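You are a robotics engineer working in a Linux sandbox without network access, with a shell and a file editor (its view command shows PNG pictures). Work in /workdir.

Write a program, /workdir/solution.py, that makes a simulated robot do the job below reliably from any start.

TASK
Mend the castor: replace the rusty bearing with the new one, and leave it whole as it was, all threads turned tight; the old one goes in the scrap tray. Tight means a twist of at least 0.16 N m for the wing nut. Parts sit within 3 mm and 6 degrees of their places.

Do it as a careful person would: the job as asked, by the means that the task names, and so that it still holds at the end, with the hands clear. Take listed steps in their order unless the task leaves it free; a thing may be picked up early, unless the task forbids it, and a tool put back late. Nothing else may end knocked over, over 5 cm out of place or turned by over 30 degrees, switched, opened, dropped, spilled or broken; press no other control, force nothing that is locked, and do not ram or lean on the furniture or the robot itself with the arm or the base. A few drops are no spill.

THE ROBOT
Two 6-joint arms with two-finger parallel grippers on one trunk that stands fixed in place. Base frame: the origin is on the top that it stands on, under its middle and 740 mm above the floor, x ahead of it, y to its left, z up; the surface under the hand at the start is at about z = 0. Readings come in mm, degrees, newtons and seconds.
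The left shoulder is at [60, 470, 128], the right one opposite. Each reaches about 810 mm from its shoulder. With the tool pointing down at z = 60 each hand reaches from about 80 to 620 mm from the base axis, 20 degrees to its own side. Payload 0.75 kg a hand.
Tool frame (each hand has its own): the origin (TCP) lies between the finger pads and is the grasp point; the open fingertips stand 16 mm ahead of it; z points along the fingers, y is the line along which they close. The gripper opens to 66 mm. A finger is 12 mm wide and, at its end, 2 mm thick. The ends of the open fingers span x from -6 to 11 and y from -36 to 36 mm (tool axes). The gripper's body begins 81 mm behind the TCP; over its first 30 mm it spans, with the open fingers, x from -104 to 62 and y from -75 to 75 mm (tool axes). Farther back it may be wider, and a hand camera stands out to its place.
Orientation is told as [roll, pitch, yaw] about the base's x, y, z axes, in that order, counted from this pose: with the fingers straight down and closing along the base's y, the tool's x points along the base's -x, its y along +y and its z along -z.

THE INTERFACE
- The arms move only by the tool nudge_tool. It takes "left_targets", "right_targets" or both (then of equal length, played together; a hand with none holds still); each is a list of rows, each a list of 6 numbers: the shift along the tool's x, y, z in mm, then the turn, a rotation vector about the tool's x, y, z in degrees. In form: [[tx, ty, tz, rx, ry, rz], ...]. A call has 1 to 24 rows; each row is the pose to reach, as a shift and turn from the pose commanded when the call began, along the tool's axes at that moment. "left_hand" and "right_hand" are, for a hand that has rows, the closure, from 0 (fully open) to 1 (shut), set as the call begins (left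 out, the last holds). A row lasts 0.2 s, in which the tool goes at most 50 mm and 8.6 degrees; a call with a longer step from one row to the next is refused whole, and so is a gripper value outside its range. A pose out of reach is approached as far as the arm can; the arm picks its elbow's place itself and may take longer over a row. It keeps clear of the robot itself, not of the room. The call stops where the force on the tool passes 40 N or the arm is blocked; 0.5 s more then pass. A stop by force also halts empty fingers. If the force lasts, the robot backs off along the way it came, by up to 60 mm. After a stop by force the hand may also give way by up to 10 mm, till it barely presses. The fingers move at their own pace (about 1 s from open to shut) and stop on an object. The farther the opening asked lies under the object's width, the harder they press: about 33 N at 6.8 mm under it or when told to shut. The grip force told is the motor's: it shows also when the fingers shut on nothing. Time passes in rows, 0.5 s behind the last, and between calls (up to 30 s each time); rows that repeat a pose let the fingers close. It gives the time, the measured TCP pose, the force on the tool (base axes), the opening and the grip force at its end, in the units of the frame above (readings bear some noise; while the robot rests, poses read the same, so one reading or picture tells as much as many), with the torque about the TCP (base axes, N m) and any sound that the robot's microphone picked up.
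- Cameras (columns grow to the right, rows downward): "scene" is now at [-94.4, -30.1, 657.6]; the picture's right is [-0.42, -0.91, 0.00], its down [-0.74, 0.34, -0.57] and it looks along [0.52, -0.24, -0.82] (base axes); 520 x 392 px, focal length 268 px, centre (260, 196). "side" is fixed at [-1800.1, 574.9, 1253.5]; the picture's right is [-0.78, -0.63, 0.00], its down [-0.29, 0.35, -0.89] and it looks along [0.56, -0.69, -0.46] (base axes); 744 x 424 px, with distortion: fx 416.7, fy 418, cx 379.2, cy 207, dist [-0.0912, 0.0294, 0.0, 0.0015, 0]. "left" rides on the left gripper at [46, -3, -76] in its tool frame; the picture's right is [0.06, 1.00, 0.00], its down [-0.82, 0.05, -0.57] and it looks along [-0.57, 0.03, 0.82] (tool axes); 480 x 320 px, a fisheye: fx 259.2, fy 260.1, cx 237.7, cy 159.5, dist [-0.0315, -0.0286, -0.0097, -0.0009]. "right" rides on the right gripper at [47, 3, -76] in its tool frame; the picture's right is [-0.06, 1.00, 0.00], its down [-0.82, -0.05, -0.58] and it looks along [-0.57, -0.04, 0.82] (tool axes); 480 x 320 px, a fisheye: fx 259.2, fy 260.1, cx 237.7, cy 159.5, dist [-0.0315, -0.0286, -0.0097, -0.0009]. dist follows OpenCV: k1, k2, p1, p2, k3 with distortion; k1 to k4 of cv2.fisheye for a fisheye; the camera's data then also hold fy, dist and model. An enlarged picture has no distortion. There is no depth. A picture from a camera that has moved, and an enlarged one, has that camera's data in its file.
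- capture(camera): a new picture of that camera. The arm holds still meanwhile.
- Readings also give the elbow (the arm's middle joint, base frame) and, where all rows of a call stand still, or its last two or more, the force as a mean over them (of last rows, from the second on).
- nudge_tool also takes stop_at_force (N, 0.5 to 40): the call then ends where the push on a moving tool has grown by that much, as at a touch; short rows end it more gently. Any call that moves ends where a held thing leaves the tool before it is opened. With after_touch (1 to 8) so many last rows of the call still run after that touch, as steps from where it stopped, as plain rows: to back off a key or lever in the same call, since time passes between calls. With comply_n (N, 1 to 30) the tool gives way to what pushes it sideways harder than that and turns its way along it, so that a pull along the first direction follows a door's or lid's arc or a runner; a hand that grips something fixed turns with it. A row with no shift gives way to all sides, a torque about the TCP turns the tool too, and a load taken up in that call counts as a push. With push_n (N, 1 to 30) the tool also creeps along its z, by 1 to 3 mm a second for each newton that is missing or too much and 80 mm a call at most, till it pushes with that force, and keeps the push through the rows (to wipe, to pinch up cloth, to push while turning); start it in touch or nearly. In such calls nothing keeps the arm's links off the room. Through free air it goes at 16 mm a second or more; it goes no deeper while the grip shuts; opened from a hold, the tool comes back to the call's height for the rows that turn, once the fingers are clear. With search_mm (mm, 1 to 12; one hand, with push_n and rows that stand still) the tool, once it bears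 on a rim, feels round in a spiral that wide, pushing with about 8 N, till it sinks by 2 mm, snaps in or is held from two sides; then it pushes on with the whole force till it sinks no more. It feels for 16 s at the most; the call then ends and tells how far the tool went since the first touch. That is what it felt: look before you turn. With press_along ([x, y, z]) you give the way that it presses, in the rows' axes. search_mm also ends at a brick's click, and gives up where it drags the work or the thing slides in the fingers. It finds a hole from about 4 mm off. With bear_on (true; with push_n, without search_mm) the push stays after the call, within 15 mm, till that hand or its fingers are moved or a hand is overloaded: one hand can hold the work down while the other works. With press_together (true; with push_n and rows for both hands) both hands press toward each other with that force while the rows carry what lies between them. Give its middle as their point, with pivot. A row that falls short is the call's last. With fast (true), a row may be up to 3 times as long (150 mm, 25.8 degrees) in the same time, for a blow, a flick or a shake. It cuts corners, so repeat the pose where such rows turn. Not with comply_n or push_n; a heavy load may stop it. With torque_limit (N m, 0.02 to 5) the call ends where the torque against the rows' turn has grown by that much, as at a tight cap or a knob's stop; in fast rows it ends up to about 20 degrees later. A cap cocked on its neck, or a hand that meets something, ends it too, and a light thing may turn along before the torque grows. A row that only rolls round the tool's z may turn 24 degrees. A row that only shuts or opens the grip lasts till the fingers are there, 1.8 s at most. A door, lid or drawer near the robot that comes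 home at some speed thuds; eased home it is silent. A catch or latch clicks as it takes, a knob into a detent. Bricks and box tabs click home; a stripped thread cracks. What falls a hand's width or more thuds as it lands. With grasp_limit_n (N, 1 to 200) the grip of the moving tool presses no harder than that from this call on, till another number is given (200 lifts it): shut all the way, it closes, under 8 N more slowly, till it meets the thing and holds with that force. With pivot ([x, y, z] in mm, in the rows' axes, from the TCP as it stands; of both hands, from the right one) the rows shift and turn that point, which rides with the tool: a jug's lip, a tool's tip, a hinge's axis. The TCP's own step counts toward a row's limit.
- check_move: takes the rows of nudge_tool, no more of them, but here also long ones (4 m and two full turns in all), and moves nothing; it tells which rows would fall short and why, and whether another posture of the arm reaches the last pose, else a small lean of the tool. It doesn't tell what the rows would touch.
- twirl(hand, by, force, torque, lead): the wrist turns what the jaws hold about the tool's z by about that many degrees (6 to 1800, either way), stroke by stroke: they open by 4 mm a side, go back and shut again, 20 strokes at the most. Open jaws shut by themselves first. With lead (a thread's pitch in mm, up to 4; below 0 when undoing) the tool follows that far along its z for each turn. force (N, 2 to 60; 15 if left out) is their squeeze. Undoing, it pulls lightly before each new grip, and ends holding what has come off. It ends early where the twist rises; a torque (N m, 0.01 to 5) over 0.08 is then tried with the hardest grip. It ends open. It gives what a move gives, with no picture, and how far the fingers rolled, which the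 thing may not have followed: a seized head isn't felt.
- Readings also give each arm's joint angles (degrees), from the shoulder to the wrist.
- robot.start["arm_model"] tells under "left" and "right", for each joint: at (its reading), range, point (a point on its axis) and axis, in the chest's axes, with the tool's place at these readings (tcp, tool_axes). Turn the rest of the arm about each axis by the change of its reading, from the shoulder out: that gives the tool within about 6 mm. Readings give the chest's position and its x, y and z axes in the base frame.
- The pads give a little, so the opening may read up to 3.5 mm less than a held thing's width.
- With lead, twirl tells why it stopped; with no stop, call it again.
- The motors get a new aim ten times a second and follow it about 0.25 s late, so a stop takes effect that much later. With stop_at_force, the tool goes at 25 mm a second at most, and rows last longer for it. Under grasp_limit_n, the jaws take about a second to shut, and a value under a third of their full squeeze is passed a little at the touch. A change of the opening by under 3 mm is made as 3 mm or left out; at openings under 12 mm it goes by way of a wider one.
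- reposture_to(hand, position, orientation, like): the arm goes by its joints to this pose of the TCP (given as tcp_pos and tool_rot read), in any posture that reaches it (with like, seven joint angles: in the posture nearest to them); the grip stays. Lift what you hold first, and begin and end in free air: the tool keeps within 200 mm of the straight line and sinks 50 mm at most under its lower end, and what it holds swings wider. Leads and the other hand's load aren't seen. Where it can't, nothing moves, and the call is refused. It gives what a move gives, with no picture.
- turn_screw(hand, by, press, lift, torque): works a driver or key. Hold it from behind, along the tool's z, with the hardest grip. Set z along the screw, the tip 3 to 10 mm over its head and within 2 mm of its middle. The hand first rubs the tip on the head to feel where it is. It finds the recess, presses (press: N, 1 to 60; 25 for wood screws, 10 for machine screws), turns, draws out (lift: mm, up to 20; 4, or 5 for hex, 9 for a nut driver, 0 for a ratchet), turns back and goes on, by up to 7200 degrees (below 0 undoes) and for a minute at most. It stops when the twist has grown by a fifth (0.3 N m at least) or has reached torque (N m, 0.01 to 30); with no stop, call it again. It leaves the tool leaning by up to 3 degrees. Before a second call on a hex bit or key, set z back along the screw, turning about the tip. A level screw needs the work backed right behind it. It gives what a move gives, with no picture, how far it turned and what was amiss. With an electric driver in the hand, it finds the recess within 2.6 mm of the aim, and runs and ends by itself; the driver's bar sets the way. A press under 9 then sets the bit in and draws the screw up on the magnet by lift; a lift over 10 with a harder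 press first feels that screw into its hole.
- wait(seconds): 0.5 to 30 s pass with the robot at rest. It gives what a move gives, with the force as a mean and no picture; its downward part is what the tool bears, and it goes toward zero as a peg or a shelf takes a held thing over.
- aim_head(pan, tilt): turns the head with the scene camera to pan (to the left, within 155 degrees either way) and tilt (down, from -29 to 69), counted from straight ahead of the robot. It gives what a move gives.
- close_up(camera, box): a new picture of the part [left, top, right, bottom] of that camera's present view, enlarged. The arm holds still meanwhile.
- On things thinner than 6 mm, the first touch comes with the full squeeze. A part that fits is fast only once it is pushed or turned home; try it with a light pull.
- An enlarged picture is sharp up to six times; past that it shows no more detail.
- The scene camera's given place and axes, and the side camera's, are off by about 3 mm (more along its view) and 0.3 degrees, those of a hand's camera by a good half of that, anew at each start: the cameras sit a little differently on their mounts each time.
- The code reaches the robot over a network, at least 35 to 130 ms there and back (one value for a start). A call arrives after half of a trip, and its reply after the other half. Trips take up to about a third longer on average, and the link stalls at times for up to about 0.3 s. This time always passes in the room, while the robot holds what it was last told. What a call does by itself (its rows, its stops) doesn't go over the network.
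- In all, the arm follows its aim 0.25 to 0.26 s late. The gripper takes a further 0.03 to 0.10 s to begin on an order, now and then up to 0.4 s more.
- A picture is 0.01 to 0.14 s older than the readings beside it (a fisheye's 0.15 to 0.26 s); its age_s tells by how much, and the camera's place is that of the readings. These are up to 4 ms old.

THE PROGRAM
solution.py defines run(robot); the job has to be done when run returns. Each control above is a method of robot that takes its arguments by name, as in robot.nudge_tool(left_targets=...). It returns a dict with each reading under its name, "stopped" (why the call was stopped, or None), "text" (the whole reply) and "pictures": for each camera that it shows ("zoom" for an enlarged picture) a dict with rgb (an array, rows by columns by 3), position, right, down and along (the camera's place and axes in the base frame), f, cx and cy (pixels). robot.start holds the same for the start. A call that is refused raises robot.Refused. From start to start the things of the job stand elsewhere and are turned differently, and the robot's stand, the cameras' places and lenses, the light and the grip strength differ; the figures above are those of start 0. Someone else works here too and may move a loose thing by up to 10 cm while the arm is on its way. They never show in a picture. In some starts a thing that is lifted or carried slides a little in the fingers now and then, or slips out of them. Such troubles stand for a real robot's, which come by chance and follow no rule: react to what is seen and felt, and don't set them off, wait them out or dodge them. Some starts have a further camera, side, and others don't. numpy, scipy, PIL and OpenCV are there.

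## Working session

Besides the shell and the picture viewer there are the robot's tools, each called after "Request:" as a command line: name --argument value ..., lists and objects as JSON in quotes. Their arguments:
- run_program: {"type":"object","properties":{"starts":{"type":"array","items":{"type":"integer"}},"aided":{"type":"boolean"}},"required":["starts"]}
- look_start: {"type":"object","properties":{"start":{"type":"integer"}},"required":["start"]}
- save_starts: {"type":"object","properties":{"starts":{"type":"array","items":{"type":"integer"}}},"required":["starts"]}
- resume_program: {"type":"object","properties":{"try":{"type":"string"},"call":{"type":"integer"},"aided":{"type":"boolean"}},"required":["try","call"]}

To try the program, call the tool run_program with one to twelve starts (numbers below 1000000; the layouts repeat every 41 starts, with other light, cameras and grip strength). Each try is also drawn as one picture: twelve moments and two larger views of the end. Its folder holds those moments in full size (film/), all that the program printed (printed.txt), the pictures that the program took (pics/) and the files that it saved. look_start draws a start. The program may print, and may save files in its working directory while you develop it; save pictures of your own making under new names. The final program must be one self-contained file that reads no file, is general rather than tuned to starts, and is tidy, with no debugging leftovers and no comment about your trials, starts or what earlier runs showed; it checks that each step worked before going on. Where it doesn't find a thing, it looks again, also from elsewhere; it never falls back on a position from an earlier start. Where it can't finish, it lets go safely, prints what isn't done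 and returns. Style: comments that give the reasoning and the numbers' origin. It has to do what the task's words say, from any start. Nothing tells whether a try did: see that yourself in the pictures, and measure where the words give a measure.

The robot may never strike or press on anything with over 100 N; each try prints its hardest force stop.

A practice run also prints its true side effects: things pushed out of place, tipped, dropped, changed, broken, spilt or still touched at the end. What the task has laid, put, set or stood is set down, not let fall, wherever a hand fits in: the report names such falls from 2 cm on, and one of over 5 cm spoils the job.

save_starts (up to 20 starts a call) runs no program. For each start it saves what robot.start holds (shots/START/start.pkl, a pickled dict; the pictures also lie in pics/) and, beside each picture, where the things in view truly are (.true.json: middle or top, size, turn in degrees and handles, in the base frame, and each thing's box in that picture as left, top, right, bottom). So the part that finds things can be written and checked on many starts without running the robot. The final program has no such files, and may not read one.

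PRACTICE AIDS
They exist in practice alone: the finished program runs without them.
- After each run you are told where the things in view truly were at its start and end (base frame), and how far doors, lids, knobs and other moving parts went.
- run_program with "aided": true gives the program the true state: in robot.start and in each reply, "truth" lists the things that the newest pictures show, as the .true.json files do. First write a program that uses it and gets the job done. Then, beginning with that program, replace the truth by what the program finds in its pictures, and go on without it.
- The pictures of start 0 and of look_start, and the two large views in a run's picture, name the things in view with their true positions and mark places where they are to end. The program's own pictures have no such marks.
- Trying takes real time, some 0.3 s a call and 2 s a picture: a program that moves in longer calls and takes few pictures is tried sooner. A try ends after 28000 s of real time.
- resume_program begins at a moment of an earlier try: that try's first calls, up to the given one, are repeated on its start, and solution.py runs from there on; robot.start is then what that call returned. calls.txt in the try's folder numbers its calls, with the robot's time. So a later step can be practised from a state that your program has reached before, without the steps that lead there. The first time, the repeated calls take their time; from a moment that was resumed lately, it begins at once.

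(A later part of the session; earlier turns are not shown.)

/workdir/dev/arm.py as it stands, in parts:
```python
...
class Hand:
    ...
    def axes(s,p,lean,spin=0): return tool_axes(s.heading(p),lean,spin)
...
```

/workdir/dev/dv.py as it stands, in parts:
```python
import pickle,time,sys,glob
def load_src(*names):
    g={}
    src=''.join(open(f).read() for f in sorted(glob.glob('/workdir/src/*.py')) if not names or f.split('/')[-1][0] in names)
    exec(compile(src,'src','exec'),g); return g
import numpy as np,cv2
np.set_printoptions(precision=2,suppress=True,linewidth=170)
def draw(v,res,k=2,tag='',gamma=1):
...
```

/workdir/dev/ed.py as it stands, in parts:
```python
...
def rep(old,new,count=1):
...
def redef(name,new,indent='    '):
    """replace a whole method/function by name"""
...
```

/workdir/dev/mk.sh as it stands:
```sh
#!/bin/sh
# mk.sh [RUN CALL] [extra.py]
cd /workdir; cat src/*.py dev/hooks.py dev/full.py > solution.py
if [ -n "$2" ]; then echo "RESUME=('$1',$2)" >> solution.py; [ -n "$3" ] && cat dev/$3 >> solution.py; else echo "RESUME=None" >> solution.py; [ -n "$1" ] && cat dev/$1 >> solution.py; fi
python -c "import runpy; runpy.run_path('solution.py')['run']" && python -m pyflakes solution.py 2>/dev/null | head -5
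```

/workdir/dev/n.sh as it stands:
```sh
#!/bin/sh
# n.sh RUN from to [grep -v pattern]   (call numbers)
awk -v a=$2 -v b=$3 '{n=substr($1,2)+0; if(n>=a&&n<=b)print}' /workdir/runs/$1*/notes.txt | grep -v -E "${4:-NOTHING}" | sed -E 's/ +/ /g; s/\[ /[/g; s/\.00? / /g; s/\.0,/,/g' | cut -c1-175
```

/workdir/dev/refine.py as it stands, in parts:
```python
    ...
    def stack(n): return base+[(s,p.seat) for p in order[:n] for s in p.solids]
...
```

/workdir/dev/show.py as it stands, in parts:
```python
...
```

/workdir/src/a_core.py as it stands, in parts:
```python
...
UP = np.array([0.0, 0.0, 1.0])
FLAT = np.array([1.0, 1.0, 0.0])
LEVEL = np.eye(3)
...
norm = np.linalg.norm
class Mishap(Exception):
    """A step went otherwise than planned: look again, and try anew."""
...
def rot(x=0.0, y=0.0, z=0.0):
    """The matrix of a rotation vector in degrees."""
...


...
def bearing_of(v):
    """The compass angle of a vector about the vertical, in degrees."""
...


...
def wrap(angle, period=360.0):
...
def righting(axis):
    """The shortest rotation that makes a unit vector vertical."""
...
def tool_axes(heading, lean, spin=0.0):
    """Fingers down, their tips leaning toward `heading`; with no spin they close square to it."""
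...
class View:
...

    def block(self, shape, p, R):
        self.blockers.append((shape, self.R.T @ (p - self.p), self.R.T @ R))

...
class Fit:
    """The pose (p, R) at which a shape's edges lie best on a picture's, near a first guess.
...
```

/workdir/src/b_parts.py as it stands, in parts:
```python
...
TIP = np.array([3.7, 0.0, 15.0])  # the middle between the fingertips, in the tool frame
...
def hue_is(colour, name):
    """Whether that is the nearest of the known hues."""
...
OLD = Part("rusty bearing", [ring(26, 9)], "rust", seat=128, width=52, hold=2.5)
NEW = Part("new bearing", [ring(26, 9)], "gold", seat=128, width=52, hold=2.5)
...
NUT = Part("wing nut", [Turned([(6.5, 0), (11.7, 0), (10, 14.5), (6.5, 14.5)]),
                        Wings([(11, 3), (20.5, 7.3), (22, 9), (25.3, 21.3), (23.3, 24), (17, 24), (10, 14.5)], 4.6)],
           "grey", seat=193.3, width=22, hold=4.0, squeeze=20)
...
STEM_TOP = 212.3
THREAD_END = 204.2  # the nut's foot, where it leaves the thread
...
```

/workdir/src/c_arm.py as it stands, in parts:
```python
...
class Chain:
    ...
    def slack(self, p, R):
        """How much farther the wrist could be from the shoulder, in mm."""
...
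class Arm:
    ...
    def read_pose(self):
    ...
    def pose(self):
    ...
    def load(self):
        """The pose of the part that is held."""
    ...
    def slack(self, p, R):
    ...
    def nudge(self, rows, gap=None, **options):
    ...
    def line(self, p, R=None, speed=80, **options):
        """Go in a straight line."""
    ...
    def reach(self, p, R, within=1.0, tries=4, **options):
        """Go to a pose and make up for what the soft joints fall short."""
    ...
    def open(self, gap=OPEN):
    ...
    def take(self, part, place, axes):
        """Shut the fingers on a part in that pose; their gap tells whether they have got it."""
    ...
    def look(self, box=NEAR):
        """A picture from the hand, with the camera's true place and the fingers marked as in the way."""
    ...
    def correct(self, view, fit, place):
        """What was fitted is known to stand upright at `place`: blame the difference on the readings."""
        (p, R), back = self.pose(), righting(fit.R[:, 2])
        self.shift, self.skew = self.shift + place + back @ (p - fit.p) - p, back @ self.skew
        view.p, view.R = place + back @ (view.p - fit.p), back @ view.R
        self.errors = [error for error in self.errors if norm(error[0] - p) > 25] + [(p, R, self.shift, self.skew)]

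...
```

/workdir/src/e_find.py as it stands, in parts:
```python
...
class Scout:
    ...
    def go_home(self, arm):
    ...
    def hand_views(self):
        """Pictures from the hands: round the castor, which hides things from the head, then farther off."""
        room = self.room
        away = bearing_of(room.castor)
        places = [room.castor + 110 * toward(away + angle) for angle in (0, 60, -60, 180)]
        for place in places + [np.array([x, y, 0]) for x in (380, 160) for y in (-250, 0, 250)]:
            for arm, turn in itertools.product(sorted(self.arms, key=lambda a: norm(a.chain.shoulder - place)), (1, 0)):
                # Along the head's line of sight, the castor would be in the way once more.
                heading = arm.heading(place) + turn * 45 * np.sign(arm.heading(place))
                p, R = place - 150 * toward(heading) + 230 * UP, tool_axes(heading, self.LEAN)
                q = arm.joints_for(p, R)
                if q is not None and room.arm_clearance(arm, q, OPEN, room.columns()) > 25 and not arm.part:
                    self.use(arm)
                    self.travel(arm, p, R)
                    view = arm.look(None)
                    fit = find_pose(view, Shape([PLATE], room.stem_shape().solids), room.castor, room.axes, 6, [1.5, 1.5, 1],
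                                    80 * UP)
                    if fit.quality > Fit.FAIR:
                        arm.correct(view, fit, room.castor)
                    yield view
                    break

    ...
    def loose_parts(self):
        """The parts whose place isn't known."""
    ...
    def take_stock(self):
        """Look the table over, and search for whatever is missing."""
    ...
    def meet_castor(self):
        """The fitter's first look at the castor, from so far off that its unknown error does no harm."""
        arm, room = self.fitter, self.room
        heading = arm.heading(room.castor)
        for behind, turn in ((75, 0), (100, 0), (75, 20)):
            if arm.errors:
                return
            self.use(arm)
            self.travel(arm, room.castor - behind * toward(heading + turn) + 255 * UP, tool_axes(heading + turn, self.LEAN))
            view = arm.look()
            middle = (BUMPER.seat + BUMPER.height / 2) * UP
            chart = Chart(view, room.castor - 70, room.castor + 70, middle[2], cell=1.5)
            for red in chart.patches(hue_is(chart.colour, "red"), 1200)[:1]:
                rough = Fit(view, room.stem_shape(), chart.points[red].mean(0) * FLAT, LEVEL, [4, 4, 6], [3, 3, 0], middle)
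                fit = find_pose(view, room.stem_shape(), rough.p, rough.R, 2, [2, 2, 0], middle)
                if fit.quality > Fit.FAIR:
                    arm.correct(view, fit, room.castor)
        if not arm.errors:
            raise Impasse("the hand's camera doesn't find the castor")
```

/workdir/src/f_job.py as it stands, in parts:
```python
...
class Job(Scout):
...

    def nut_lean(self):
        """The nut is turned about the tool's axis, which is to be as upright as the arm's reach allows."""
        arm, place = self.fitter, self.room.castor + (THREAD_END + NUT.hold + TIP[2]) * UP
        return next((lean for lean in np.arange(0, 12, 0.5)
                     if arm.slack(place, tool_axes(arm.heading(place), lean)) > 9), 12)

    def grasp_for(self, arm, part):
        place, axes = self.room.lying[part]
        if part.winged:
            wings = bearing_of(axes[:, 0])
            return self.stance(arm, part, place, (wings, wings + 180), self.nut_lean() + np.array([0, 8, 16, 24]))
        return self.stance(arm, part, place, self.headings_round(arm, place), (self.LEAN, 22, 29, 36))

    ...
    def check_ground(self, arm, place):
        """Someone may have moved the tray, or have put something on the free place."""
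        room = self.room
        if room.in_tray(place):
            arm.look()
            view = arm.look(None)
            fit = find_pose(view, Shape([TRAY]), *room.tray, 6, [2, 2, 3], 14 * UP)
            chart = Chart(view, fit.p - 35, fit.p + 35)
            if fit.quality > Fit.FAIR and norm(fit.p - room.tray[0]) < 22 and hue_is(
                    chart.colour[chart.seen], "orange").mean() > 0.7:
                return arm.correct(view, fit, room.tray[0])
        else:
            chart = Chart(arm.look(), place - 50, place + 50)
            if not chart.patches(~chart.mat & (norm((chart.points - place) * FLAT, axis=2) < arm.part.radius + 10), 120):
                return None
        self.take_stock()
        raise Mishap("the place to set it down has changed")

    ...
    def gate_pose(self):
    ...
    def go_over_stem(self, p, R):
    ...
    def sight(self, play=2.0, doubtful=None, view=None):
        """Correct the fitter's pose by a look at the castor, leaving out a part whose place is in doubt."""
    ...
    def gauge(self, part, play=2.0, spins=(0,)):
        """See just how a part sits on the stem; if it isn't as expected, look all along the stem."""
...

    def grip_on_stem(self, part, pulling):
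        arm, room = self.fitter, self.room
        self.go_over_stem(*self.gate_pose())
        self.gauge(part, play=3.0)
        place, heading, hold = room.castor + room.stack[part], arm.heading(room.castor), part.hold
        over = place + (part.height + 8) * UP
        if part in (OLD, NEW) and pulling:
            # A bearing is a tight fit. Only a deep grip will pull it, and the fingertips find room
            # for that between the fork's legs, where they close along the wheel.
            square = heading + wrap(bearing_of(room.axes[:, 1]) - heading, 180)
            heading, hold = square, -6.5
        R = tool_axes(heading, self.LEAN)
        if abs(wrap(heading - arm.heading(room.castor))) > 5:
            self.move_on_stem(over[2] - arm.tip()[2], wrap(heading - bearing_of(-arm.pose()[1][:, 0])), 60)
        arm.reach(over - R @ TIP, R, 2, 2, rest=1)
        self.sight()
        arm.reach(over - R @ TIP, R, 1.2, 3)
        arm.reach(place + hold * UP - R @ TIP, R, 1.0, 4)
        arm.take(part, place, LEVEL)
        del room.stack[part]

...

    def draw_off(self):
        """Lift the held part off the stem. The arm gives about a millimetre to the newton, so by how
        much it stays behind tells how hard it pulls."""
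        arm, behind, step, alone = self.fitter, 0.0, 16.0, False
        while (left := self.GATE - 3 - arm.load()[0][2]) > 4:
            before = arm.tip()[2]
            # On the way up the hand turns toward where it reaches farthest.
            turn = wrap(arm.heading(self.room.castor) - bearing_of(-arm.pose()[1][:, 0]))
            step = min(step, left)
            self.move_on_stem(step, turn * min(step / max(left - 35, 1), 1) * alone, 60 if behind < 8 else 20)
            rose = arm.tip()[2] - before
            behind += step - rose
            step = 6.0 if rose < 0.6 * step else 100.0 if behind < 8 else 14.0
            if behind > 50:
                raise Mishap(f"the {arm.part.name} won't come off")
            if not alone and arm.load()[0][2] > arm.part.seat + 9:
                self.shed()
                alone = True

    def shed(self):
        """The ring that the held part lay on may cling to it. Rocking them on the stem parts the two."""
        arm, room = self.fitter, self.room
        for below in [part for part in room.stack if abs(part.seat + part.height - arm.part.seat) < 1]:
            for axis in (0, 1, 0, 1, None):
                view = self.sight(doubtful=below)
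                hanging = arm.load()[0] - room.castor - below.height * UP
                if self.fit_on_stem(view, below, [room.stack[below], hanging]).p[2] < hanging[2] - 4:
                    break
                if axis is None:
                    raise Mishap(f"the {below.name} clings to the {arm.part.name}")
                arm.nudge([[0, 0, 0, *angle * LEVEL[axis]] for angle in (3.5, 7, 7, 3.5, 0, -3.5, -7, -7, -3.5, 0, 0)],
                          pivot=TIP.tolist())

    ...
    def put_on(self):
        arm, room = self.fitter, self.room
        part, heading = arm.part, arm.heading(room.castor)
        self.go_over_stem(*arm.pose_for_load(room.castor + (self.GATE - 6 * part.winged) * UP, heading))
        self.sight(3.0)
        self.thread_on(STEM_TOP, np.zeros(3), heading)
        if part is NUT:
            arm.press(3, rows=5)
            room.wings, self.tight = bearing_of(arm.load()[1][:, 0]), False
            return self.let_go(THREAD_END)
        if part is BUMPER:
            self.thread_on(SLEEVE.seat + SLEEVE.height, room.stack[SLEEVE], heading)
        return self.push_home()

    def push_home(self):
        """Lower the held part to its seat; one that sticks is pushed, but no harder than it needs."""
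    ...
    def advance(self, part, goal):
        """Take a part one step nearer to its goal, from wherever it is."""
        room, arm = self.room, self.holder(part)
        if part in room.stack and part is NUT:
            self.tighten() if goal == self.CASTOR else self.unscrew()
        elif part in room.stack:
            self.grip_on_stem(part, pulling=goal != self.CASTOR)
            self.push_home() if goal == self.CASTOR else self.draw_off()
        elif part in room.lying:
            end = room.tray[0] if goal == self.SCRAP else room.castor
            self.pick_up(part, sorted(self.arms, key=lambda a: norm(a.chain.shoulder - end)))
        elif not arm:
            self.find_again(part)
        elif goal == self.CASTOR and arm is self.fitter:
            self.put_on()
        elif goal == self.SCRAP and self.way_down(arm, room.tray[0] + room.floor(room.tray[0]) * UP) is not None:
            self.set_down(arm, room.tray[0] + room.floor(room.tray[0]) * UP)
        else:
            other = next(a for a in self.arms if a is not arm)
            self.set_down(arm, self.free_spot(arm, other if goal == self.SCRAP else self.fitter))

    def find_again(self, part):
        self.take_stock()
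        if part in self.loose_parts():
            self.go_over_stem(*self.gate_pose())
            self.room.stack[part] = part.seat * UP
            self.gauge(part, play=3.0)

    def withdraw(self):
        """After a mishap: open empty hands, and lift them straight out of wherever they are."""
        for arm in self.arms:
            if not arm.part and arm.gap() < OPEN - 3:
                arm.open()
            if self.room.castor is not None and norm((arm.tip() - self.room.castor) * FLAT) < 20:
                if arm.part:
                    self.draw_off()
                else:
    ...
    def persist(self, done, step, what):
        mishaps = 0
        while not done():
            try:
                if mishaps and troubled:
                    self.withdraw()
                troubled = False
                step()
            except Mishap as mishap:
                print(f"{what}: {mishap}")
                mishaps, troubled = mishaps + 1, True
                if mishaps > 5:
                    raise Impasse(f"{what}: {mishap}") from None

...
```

```bash
cd /workdir; dev/n.sh 042 282 312 'colour|fit|shift' | cut -c1-120; dev/n.sh 042 343 356 'colour|fit|shift' | cut -c1-120; cd dev; python show.py 042 '.' 4 0.9 nofit
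```

```text
[282] l trim<reach 3 tip [356.9 67.2 122.8] F [3. -6. 18.] Tz 0.23 gap 65.90 j7 64 
[283] l trial<main 1 tip [356.4 69.8 122.8] F [4. -7. 21.] Tz 0.10 gap 51 j7 64 
[284] l line<trial 6 tip [355.4 70.5 122.9] F [-0. 3. -10.] Tz 0.06 gap 51 j7 63 
[285] l line<trial 3 tip [354.7 71.1 123.4] F [1. 2. -16.] Tz 0.10 gap 50.80 j7 63 
[286] l line<trial 3 tip [353.7 71.1 124.8] F [1. 2. -20.] Tz 0.12 gap 51 j7 62 
[287] l line<trial 3 tip [351.9 71.3 128. ] F [2. -1. -19.] Tz 0.11 gap 51 j7 62 
[288] l line<trial 3 tip [349.7 71.5 132.2] F [0. 2. -19.] Tz 0.11 gap 51 j7 62 
[289] STOP stopped in row 3 (left hand): the held thing left the tool; the commanded pose is now the measured one
[289] !! MISHAP stopped in row 3 (left hand): the held thing left the tool; the commanded pose is now the measured one l
[289] l line<trial 3 tip [345.7 71. 147.5] F [1. -0. 0.] Tz -0.11 gap 11.60 j7 61 
[290] l open<main 1 tip [344. 72.2 147.2] F [-1. 0. -1.] Tz 0.10 gap 65.90 j7 61 
[291] l line<main 3 tip [343.2 72.7 158.3] F [-1. 1. -4.] Tz 0.10 gap 65.90 j7 61 
[293] l line<move_on_stem 1 tip [343.3 72.7 158.8] F [-5. 8. -3.] Tz -0.09 gap 65.90 j7 61 
[294] l line<reach 5 tip [353.3 71.8 145.3] F [-8. 11. -4.] Tz 0.13 gap 65.90 j7 58 
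[296] l trim<reach 3 tip [353.2 70.6 145. ] F [-3. 2. 1.] Tz 0.10 gap 65.90 j7 58 
[297] l line<reach 5 tip [354.7 71.3 122.9] F [1. -1. 8.] Tz -0.13 gap 65.90 j7 59 
[298] l trim<reach 3 tip [355.5 69.7 123. ] F [5. -5. 15.] Tz -0.15 gap 65.90 j7 59 
[299] l trim<reach 3 tip [355.9 68.3 122.8] F [8. -10. 18.] Tz 0.12 gap 65.90 j7 59 
[300] l trim<reach 3 tip [355.4 67.8 122.8] F [8. -9. 21.] Tz 0.11 gap 65.90 j7 59 
[301] l trial<main 1 tip [354.6 70.2 122.9] F [5. -5. 20.] Tz 0.04 gap 51 j7 59 
[302] l line<trial 6 tip [354. 70.9 122.9] F [1. 3. -10.] Tz -0.02 gap 51 j7 59 
[303] l line<trial 3 tip [353.5 70.9 123.4] F [1. 3. -15.] Tz 0.06 gap 50.80 j7 59 
[304] l line<trial 3 tip [352.4 71. 124.8] F [2. 1. -17.] Tz 0.19 gap 51 j7 58 
[305] l line<trial 3 tip [350.4 71.5 127.8] F [-0. 2. -18.] Tz 0.22 gap 51 j7 58 
[306] l line<trial 3 tip [346.7 71. 131.3] F [0. 3. -18.] Tz 0.13 gap 49.70 j7 58 
[307] l line<trial 3 tip [344.3 71.2 136.8] F [-1. 1. -19.] Tz 0.16 gap 49.70 j7 58 
[308] STOP stopped in row 3 (left hand): the held thing left the tool; the commanded pose is now the measured one
[308] !! MISHAP stopped in row 3 (left hand): the held thing left the tool; the commanded pose is now the measured one l
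[308] l line<trial 3 tip [341.1 71. 150.9] F [0. 1. -0.] Tz -0.04 gap 9.20 j7 57 
[309] l open<main 1 tip [340.8 72.1 150.9] F [-0. 0. 0.] Tz 0.09 gap 65.60 j7 57 
[310] l line<main 3 tip [340. 72.8 164.1] F [-6. 8. -4.] Tz 0.11 gap 65.60 j7 57 
[312] l line<move_on_stem 1 tip [340.7 73.4 164.2] F [-5. 10. -4.] Tz -0.13 gap 65.60 j7 57 
[343] l trim<reach 4 tip [357.3 71.5 145.6] F [5. -10. 0.] Tz 0.12 gap 65.90 j7 69 
[345] l trim<reach 3 tip [357.4 73.1 144.8] F [1. -0. -5.] Tz 0.04 gap 65.90 j7 69 
[346] l trim<reach 3 tip [358. 70.8 147.1] F [1. -2. -4.] Tz 0 gap 65.90 j7 69 
[347] l line<reach 5 tip [360.4 69.7 121.4] F [2. -2. 4.] Tz 0 gap 65.90 j7 72 
[348] l trim<reach 3 tip [357.4 70.5 114.6] F [3. -6. 7.] Tz -0.11 gap 65.60 j7 73 
[349] l trim<reach 3 tip [358. 71. 115.2] F [0. 1. 1.] Tz 0.08 gap 65.90 j7 73 
[350] l trial<main 1 tip [357.6 70.6 115. ] F [3. -6. 4.] Tz 0.32 gap 47.50 j7 73 
[351] l line<trial 6 tip [357.4 70.5 114.9] F [6. -0. -26.] Tz -0.09 gap 47.50 j7 72 
[352] l line<trial 3 tip [356.7 70.8 117.2] F [6. -3. -28.] Tz 0.03 gap 47.80 j7 72 
[353] l line<trial 3 tip [356. 70.9 121. ] F [8. -4. -31.] Tz 0.04 gap 47.50 j7 70 
[354] STOP stopped in row 3 (left hand): the force on the tool passed its limit at 40 N (the readings are from after the
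[354] !! MISHAP stopped in row 3 (left hand): the force on the tool passed its limit at 40 N (the readings are from afte
[354] l line<trial 3 tip [356.1 71.4 124.5] F [-1. 3. -1.] Tz -0.12 gap 47.80 j7 70 
[355] l open<main 1 tip [356.3 71.7 124.6] F [-0. 1. 0.] Tz -0.08 gap 65.90 j7 70 
[356] l line<main 3 tip [355.4 72.2 135.5] F [1. 0. -6.] Tz 0.09 gap 65.90 j7 69 
```

View /tmp/a.png

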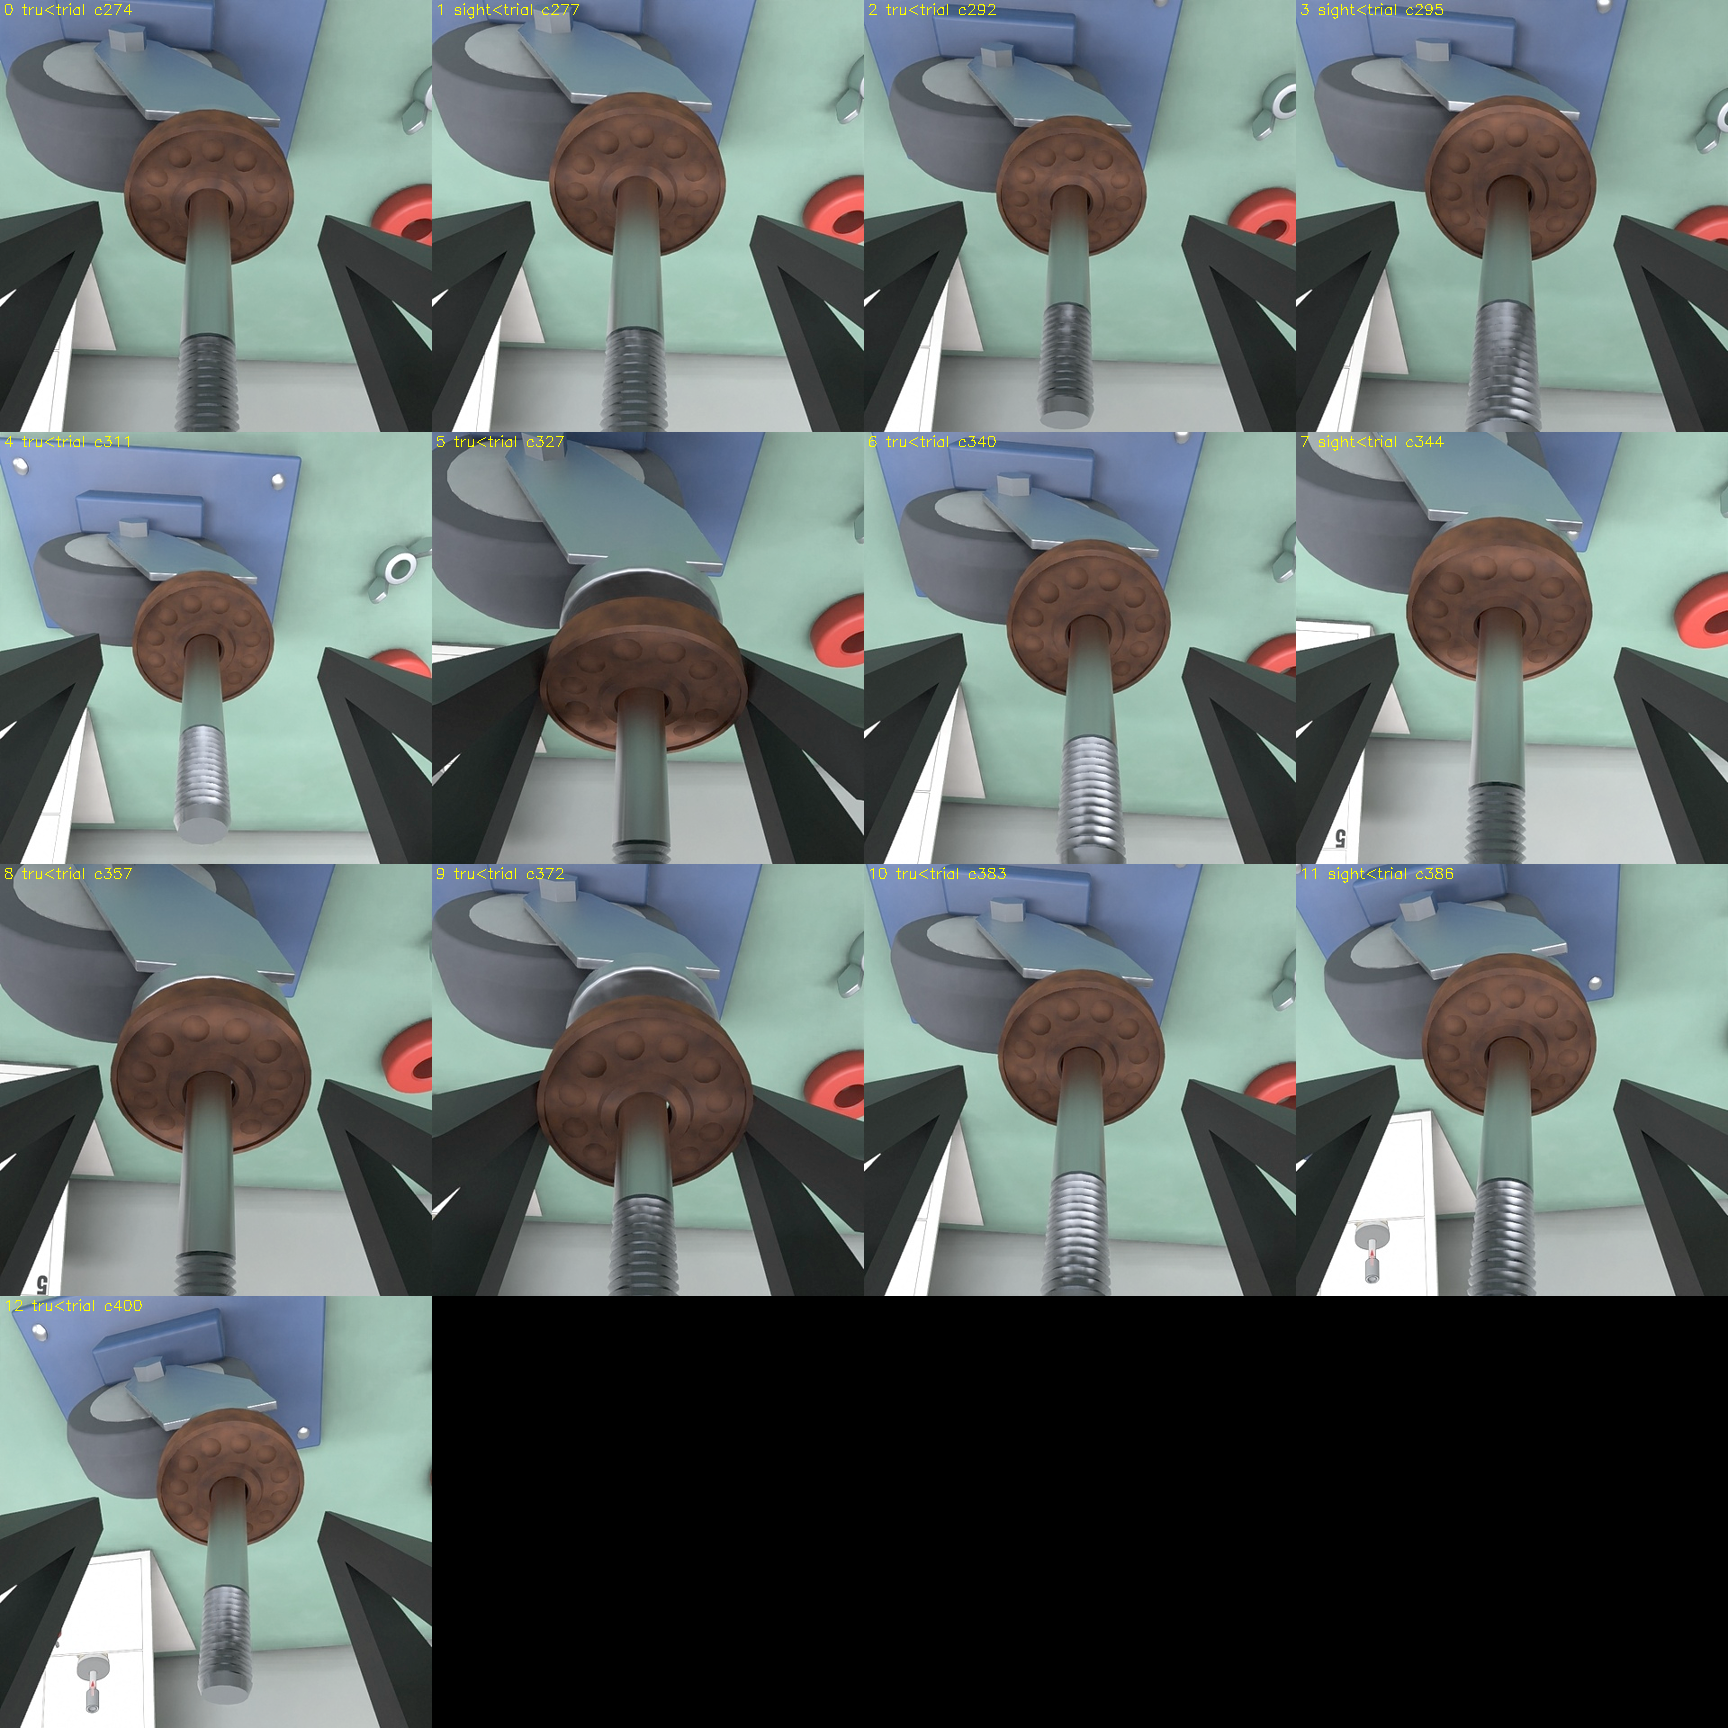

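```bash
cd /workdir/dev; cat > /tmp/e.py <<'E'
from ed import *
redef('press','''
    def press(self, force, rows=8, way=-UP):
        """Creep along `way` till the hand presses with this force, or back till it does no more."""
        self.nudge([[0.0] * 6] * rows, push_n=force, press_along=(way @ self.read_pose()[1]).tolist())
''')
redef('nut_lean','''
    def least_lean(self, height=THREAD_END + NUT.hold):
        """As upright as the fitter's reach allows, with its fingertips at this height on the stem."""
        arm, place = self.fitter, self.room.castor + (height + TIP[2]) * UP
        return next((lean for lean in np.arange(0, 12, 0.5)
                     if arm.slack(place, tool_axes(arm.heading(place), lean)) > 9), 12)
''')
rep('self.nut_lean()','self.least_lean()',0)
redef('grip_on_stem','''
    def grip_on_stem(self, part):
        arm, room = self.fitter, self.room
        self.go_over_stem(*self.gate_pose())
        self.gauge(part, play=3.0)
        place, heading = room.castor + room.stack[part], arm.heading(room.castor)
        R = tool_axes(heading, self.LEAN)
        tip = place + part.hold * UP
        if part in (OLD, NEW):
            # A bearing is a tight fit, and the fingers hold that only 14 mm or more behind their tips.
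            # These find room between the fork's legs, and the lean takes the gripper's body past the stem.
            R = tool_axes(heading + wrap(bearing_of(room.axes[:, 1]) - heading, 180), 28)
            tip = place + part.middle + 17 * R[:, 2]
            self.move_on_stem(place[2] + part.height + 12 - arm.tip()[2], wrap(bearing_of(-R[:, 0]) - heading))
        over = tip * FLAT + (place[2] + part.height + 8) * UP
        arm.reach(over - R @ TIP, R, 2, 2, rest=1)
        self.sight()
        arm.reach(over - R @ TIP, R, 1.2, 3)
        arm.reach(tip - R @ TIP, R, 1.0, 4)
        arm.take(part, place, LEVEL)
        del room.stack[part]
''')
redef('move_on_stem','''
    def move_on_stem(self, rise, turn):
        """Move the fingertips along the stem and round it, in short enough pieces that they keep to it."""
        arm = self.fitter
        pieces = int(abs(turn) / 25) + 1
        for _ in range(pieces):
            R = rot(z=turn / pieces) @ arm.pose()[1]
            arm.line(arm.tip() + rise / pieces * UP - R @ TIP, R, 60)
''')
redef('draw_off','''
    def draw_off(self):
        """Lift the held part off the stem; one that sticks is pulled, but no harder than it needs."""
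        arm = self.fitter
        before = arm.load()[0][2]
        if before < STEM_TOP:
            # The arm gives about a millimetre to the newton, so this pulls with 16 N at the most.
            arm.line(arm.pose()[0] + 16 * UP, speed=40)
            if arm.load()[0][2] - before > 10 and arm.part not in (OLD, NEW):
                self.shed()
            elif not self.force_along(UP, 14, lambda: STEM_TOP + 1 - arm.load()[0][2]):
                arm.press(1, way=UP)
                raise Mishap(f"the {arm.part.name} won't come off")
        arm.reach(arm.pose()[0] + (self.GATE - 6 - arm.load()[0][2]) * UP, arm.pose()[1], 5, 1)

    def force_along(self, way, force, left, most=30):
        """Press that way with a force that grows whenever the hand sticks, till no distance is `left`."""
        for _ in range(24):
            before = left()
            if before < 0:
                return True
            # Through free air the hand creeps by 3 mm a row or more: don't overshoot by much.
            self.fitter.press(force, int(np.clip(before / 3, 6, 14)), way)
            if before - left() < min(8, before / 2):
                if force == most and before - left() < 1:
                    break
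                force = min(force + 6, most)
        return left() < 0
''')
rep('''                view = self.sight(doubtful=below)
                hanging''','''                view = arm.look()
                hanging''')
rep('''        return self.push_home()

''','''        # The grip passes on some 15 N at the most; what sticks harder is pressed home afterwards.
        self.force_along(-UP, 4, lambda: arm.load()[0][2] - part.seat - 2.5, most=16)
        arm.press(3, rows=6)
        return self.let_go(max(arm.load()[0][2], part.seat))

''')
redef('push_home','''
    def press_home(self, part):
        """Press a part that sticks down to its seat, with a fingertip on its top on each side of the stem."""
        arm, room = self.fitter, self.room
        heading, top = arm.heading(room.castor), room.stack[part][2] + part.height
        if norm((arm.tip() - room.castor) * FLAT) > 15:
            self.go_over_stem(*self.gate_pose())
            return self.gauge(part, play=3.0)
        lean = self.least_lean(top + 8)
        R, heel = tool_axes(heading, lean), TIP + [min(lean, 4), 0, 0]  # leaning, the tips bear with one corner
        over = room.castor + (top + 8) * UP - R @ heel
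        arm.reach(over, R, 2, 2, rest=1)
        self.gauge(part)
        arm.reach(over, R, 1.2, 3)
        arm.open(part.solids[0].outline[:, 0].min() + part.radius)
        # Asked to go on past the seat, this ends with the hardest push, which leaves no gap under the part.
        self.force_along(-UP, 8, lambda: arm.tip()[2] - part.seat - part.height + 8, most=28)
        arm.press(2)
        return self.let_go(max(arm.tip()[2] - part.height, part.seat), part)
''')
redef('let_go','''
    def let_go(self, height, part):
        arm = self.fitter
        self.room.stack[part] = height * UP
        arm.open()
        if not part.winged:
            arm.line(arm.pose()[0] + min(30, self.GATE - arm.tip()[2]) * UP, rest=2)
        self.gauge(part)
''')
rep('self.let_go(THREAD_END)','self.let_go(THREAD_END, part)')
rep('self.let_go(max(arm.load()[0][2], part.seat))','self.let_go(max(arm.load()[0][2], part.seat), part)')
rep('''        elif part in room.stack:
            self.grip_on_stem(part, pulling=goal != self.CASTOR)
            self.push_home() if goal == self.CASTOR else self.draw_off()
''','''        elif part in room.stack and goal == self.CASTOR:
            self.press_home(part)
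        elif part in room.stack:
            self.grip_on_stem(part)
            self.draw_off()
''')
redef('find_again','''
    def find_again(self, part):
        """Look where the fitter is, if that is at the stem; then over the table; and then at the stem."""
        if norm((self.fitter.tip() - self.room.castor) * FLAT) > 20:
            self.take_stock()
        if part in self.loose_parts():
            self.go_over_stem(*self.gate_pose())
            self.room.stack[part] = part.seat * UP
            try:
                self.gauge(part, play=3.0)
            except Mishap:
                self.room.stack.pop(part, None)
                self.go_home(self.fitter)
                raise
''')
rep('''                    if fit.quality > Fit.FAIR:
                        arm.correct(view, fit, room.castor)
                    yield view''','''                    if fit.quality > Fit.FAIR:
                        view.put_right(fit, room.castor)
                    yield view''')
rep('''        view.p, view.R = place + back @ (view.p - fit.p), back @ view.R
''','''        view.put_right(fit, place)
''')
rep('''    def block(self, shape, p, R):''','''    def put_right(self, fit, place):
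        """Move the camera so that what was fitted stands upright at `place`."""
        back = righting(fit.R[:, 2])
        self.p, self.R = place + back @ (self.p - fit.p), back @ self.R

    def block(self, shape, p, R):''')
rep('if mishaps > 5:','if mishaps > 9:')
E
python /tmp/e.py; ./mk.sh 032 273; dev=1; cd ..; dev/n.sh 032 394 412 'colour|trim' | cut -c1-170
```

```text
[394] r line<pick_up 6 tip [219.2 -51.9 57. ] F [-0. 0. -5.] Tz 0.02 gap 49.40 j7 -0 
[394] == STEP rusty bearing held -> in the scrap tray t 616 cpu 18
[395] r swing<travel 15 tip [328.9 -229.5 79.8] F [8. 6. -2.] Tz -0.08 gap 49.40 j7 -63 
[396] fit 38 check_load<check_ground rusty bearing q 0.86 moved [-3.1 0.3 -0.2 0.4 0.5 0. ] p [328.8 -230.5 77. ] tilt 1.5 TRUE [344, -239, 97.0] 91 -165 3
[397] fit 39 check_load<check_ground rusty bearing q 0.81 moved [0.1 0.3 -0.7 -0.3 -0.5 -0. ] p [329. -230.2 76.3] tilt 1.1 TRUE [344, -239, 97.0] 91 -165 3
[397] fit 39 check_ground<set_down Box q 0.62 moved [-11.9 -0.4 -6. -0.4 -0.3 -4.4] p [319.8 -230.9 -6. ] tilt 0.5 yaw 86
[397] fit 39 check_ground<set_down Box q 0.76 moved [-15.3 9. -17.5 -3. 2.5 -5.3] p [315.7 -222.1 -17.5] tilt 3.8 yaw 85
[397] fit 39 check_ground<set_down Box q 0.79 moved [0.2 0.7 -0.2 -0.5 0.4 -0.2] p [315.8 -221.5 -17.7] tilt 4.5 yaw 85
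[398] r swing<travel 19 tip [238. -381.1 303.6] F [0. 0. -6.] Tz 0.08 gap 49.40 j7 -14 
[401] fit 41 find_tray<take_stock Box q 0.84 moved [-0.9 0.8 0. -0. -0. 0.1] p [331.6 -230.5 0. ] tilt 0 yaw 90
[402] fit 42 identify<search_view steel sleeve q 0.93 moved [-5.8 -4.8 -0.3 -0.3 0.3 -0. ] p [369.1 315.2 -0.3] tilt 0.5 TRUE [368, 312, 15.0] 0 -46 0
[402] fit 42 identify<search_view steel sleeve q 0.93 moved [-0.2 -0.1 0.3 -0. 0. -0. ] p [368.9 315. -0. ] tilt 0.5 TRUE [368, 312, 15.0] 0 -46 0
[402] !! MISHAP the place to set it down has changed check_ground<set_down<advance<persist
[402] == STEP rusty bearing held -> in the scrap tray t 626 cpu 19
[403] r swing<travel 19 tip [335.7 -230.6 82.1] F [1. -1. 2.] Tz -0.07 gap 49.40 j7 -61 
[404] fit 43 check_load<check_ground rusty bearing q 0.86 moved [0.1 -0.3 0.7 0.5 0.5 0. ] p [335.8 -231.5 79.3] tilt 0.3 TRUE [351, -240, 99.0] 94 -165 1
[405] fit 44 check_load<check_ground rusty bearing q 0.81 moved [0.1 0.3 -0.6 -0.4 -0.5 -0. ] p [336. -231.3 78.6] tilt 0.8 TRUE [351, -241, 99.0] 94 -165 1
[405] fit 44 check_ground<set_down Box q 0.74 moved [-9.8 1.1 -3.3 -0.6 -0.3 -4.4] p [321.9 -229.5 -3.3] tilt 0.7 yaw 86
[406] r swing<travel 19 tip [238.2 -378.8 305.8] F [1. 0. -2.] Tz 0.13 gap 49.40 j7 -14 
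[409] fit 46 find_tray<take_stock Box q 0.83 moved [-0.9 0.8 0. -0. -0. 0.1] p [331.6 -230.5 0. ] tilt 0 yaw 90
[410] fit 47 identify<search_view steel sleeve q 0.93 moved [-5.5 -4.6 -0.6 -0.3 0.2 -0. ] p [369.4 315.4 -0.6] tilt 0.4 TRUE [368, 312, 15.0] 0 -46 0
[410] fit 47 identify<search_view steel sleeve q 0.93 moved [-0.1 -0.1 0.2 -0. 0. -0. ] p [369.3 315.3 -0.4] tilt 0.4 TRUE [368, 312, 15.0] 0 -46 0
[410] !! MISHAP the place to set it down has changed check_ground<set_down<advance<persistTraceback (most recent call last):
  File "/tmp/e.py", line 1, in <module>
    from ed import *
ModuleNotFoundError: No module named 'ed'
```

```bash
cd /workdir/dev; PYTHONPATH=. python /tmp/e.py; cat > /tmp/e2.py <<'E'
from ed import *
rep('''            if fit.quality > Fit.FAIR and norm(fit.p - room.tray[0]) < 22 and hue_is(''','''            if fit.quality > Fit.FAIR and norm((fit.p - room.tray[0]) * FLAT) < 22 and hue_is(''')
E
PYTHONPATH=. python /tmp/e2.py; ./mk.sh 032 273
```

```text
(no output)
```

Request:
resume_program --try "032_start13" --call 273 --aided true

```text
start 13: the program ran to its end; ended at 631 s after 141 calls; force stops 0; side effects: castor ring old is still touched; picture: runs/043_start13/film.png
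truly, at the start (base frame, mm): new bearing middle [116.0, 50.0, 5.0], turned 70.0 degrees; top race middle [350.0, 70.0, 141.0], turned -90.0 degrees; dust cover middle [350.0, 70.0, 151.0], turned -90.0 degrees; steel sleeve middle [350.0, 70.0, 172.0], turned -90.0 degrees; red bumper middle [350.0, 70.0, 168.0], turned -90.0 degrees; thick washer middle [350.0, 70.0, 190.0], turned -90.0 degrees; wing nut middle [350.0, 70.0, 206.0], turned -90.0 degrees; rusty bearing middle [350.0, 70.0, 133.0], turned -90.0 degrees; castor scrap top [330.0, -230.0, 4.0], turned -90.0 degrees; letter o tile middle [320.0, 515.0, 29.0], turned -90.0 degrees; rupee tile middle [235.0, 515.0, 29.0], turned -90.0 degrees; figure nine tile middle [320.0, 585.0, 29.0], turned -90.0 degrees; letter y tile middle [235.0, 585.0, 29.0], turned -90.0 degrees; figure one tile middle [405.0, 585.0, 29.0], turned -90.0 degrees; tile stand middle [320.0, 585.0, 8.0], turned -90.0 degrees; letter i tile middle [320.0, 655.0, 29.0], turned -90.0 degrees
truly, at the end (base frame, mm): new bearing middle [116.0, 50.0, 5.0], turned 70.0 degrees; top race middle [234.0, 58.0, 4.0], turned -104.0 degrees; dust cover middle [463.0, 342.0, 6.0], turned -52.0 degrees; steel sleeve middle [368.0, 312.0, 15.0], turned -46.0 degrees; red bumper middle [444.0, 237.0, 11.0], turned -66.0 degrees; thick washer middle [235.0, 147.0, 3.0], turned -96.0 degrees; wing nut middle [351.0, 205.0, 12.0], turned -36.0 degrees; rusty bearing middle [235.0, -374.0, 308.0], turned -179.0 degrees; castor scrap top [330.0, -230.0, 4.0], turned -90.0 degrees; rupee tile middle [235.0, 515.0, 29.0], turned -90.0 degrees; letter o tile middle [320.0, 515.0, 29.0], turned -90.0 degrees; scrap tray middle [330.0, -230.0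, 14.0], turned -90.0 degrees; letter y tile middle [235.0, 585.0, 29.0], turned -90.0 degrees; figure nine tile middle [320.0, 585.0, 29.0], turned -90.0 degrees; tile stand middle [320.0, 585.0, 8.0], turned -90.0 degrees; figure one tile middle [405.0, 585.0, 29.0], turned -90.0 degrees
   [325] stopped: stopped in row 7 (right hand): the held thing left the tool; the commanded pose is now the measured one
Putting the rusty bearing in the scrap tray: the rusty bearing has left the fingers
Putting the rusty bearing in the scrap tray: the place to set it down has changed
Putting the rusty bearing in the scrap tray: the place to set it down has changed
Putting the rusty bearing in the scrap tray: the place to set it down has changed
Putting the rusty bearing in the scrap tray: the place to set it down has changed
Putting the rusty bearing in the scrap tray: the place to set it down has changed
Putting the rusty bearing in the scrap tray: the place to set it down has changed
Putting the rusty bearing in the scrap tray: the place to set it down has changed
Putting the rusty bearing in the scrap tray: the place to set it down has changed
Putting the rusty bearing in the scrap tray: the place to set it down has changed
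Traceback (most recent call last):
  File "solution.py", line 1819, in run
    main(J)
    ~~~~^^^
  File "solution.py", line 1823, in main
    def main(J): J.mend()
                 ~~~~~~^^
  File "solution.py", line 1723, in mend
    self.persist(lambda: self.is_done(part, goal), lambda: self.advance(part, goal), f"Putting the {part.name} {goal}")
    ~~~~~~~~~~~~^^^^^^^^^^^^^^^^^^^^^^^^^^^^^^^^^^^^^^^^^^^^^^^^^^^^^^^^^^^^^^^^^^^^^^^^^^^^^^^^^^^^^^^^^^^^^^^^^^^^^^^
  File "solution.py", line 1711, in persist
    raise Impasse(f"{what}: {mishap}") from None
<run_path>.Impasse: Putting the rusty bearing in the scrap tray: the place to set it down has changed
left [('rusty bearing', 'in the scrap tray')] calls 414 pics 57 real 276 cpu 12
```

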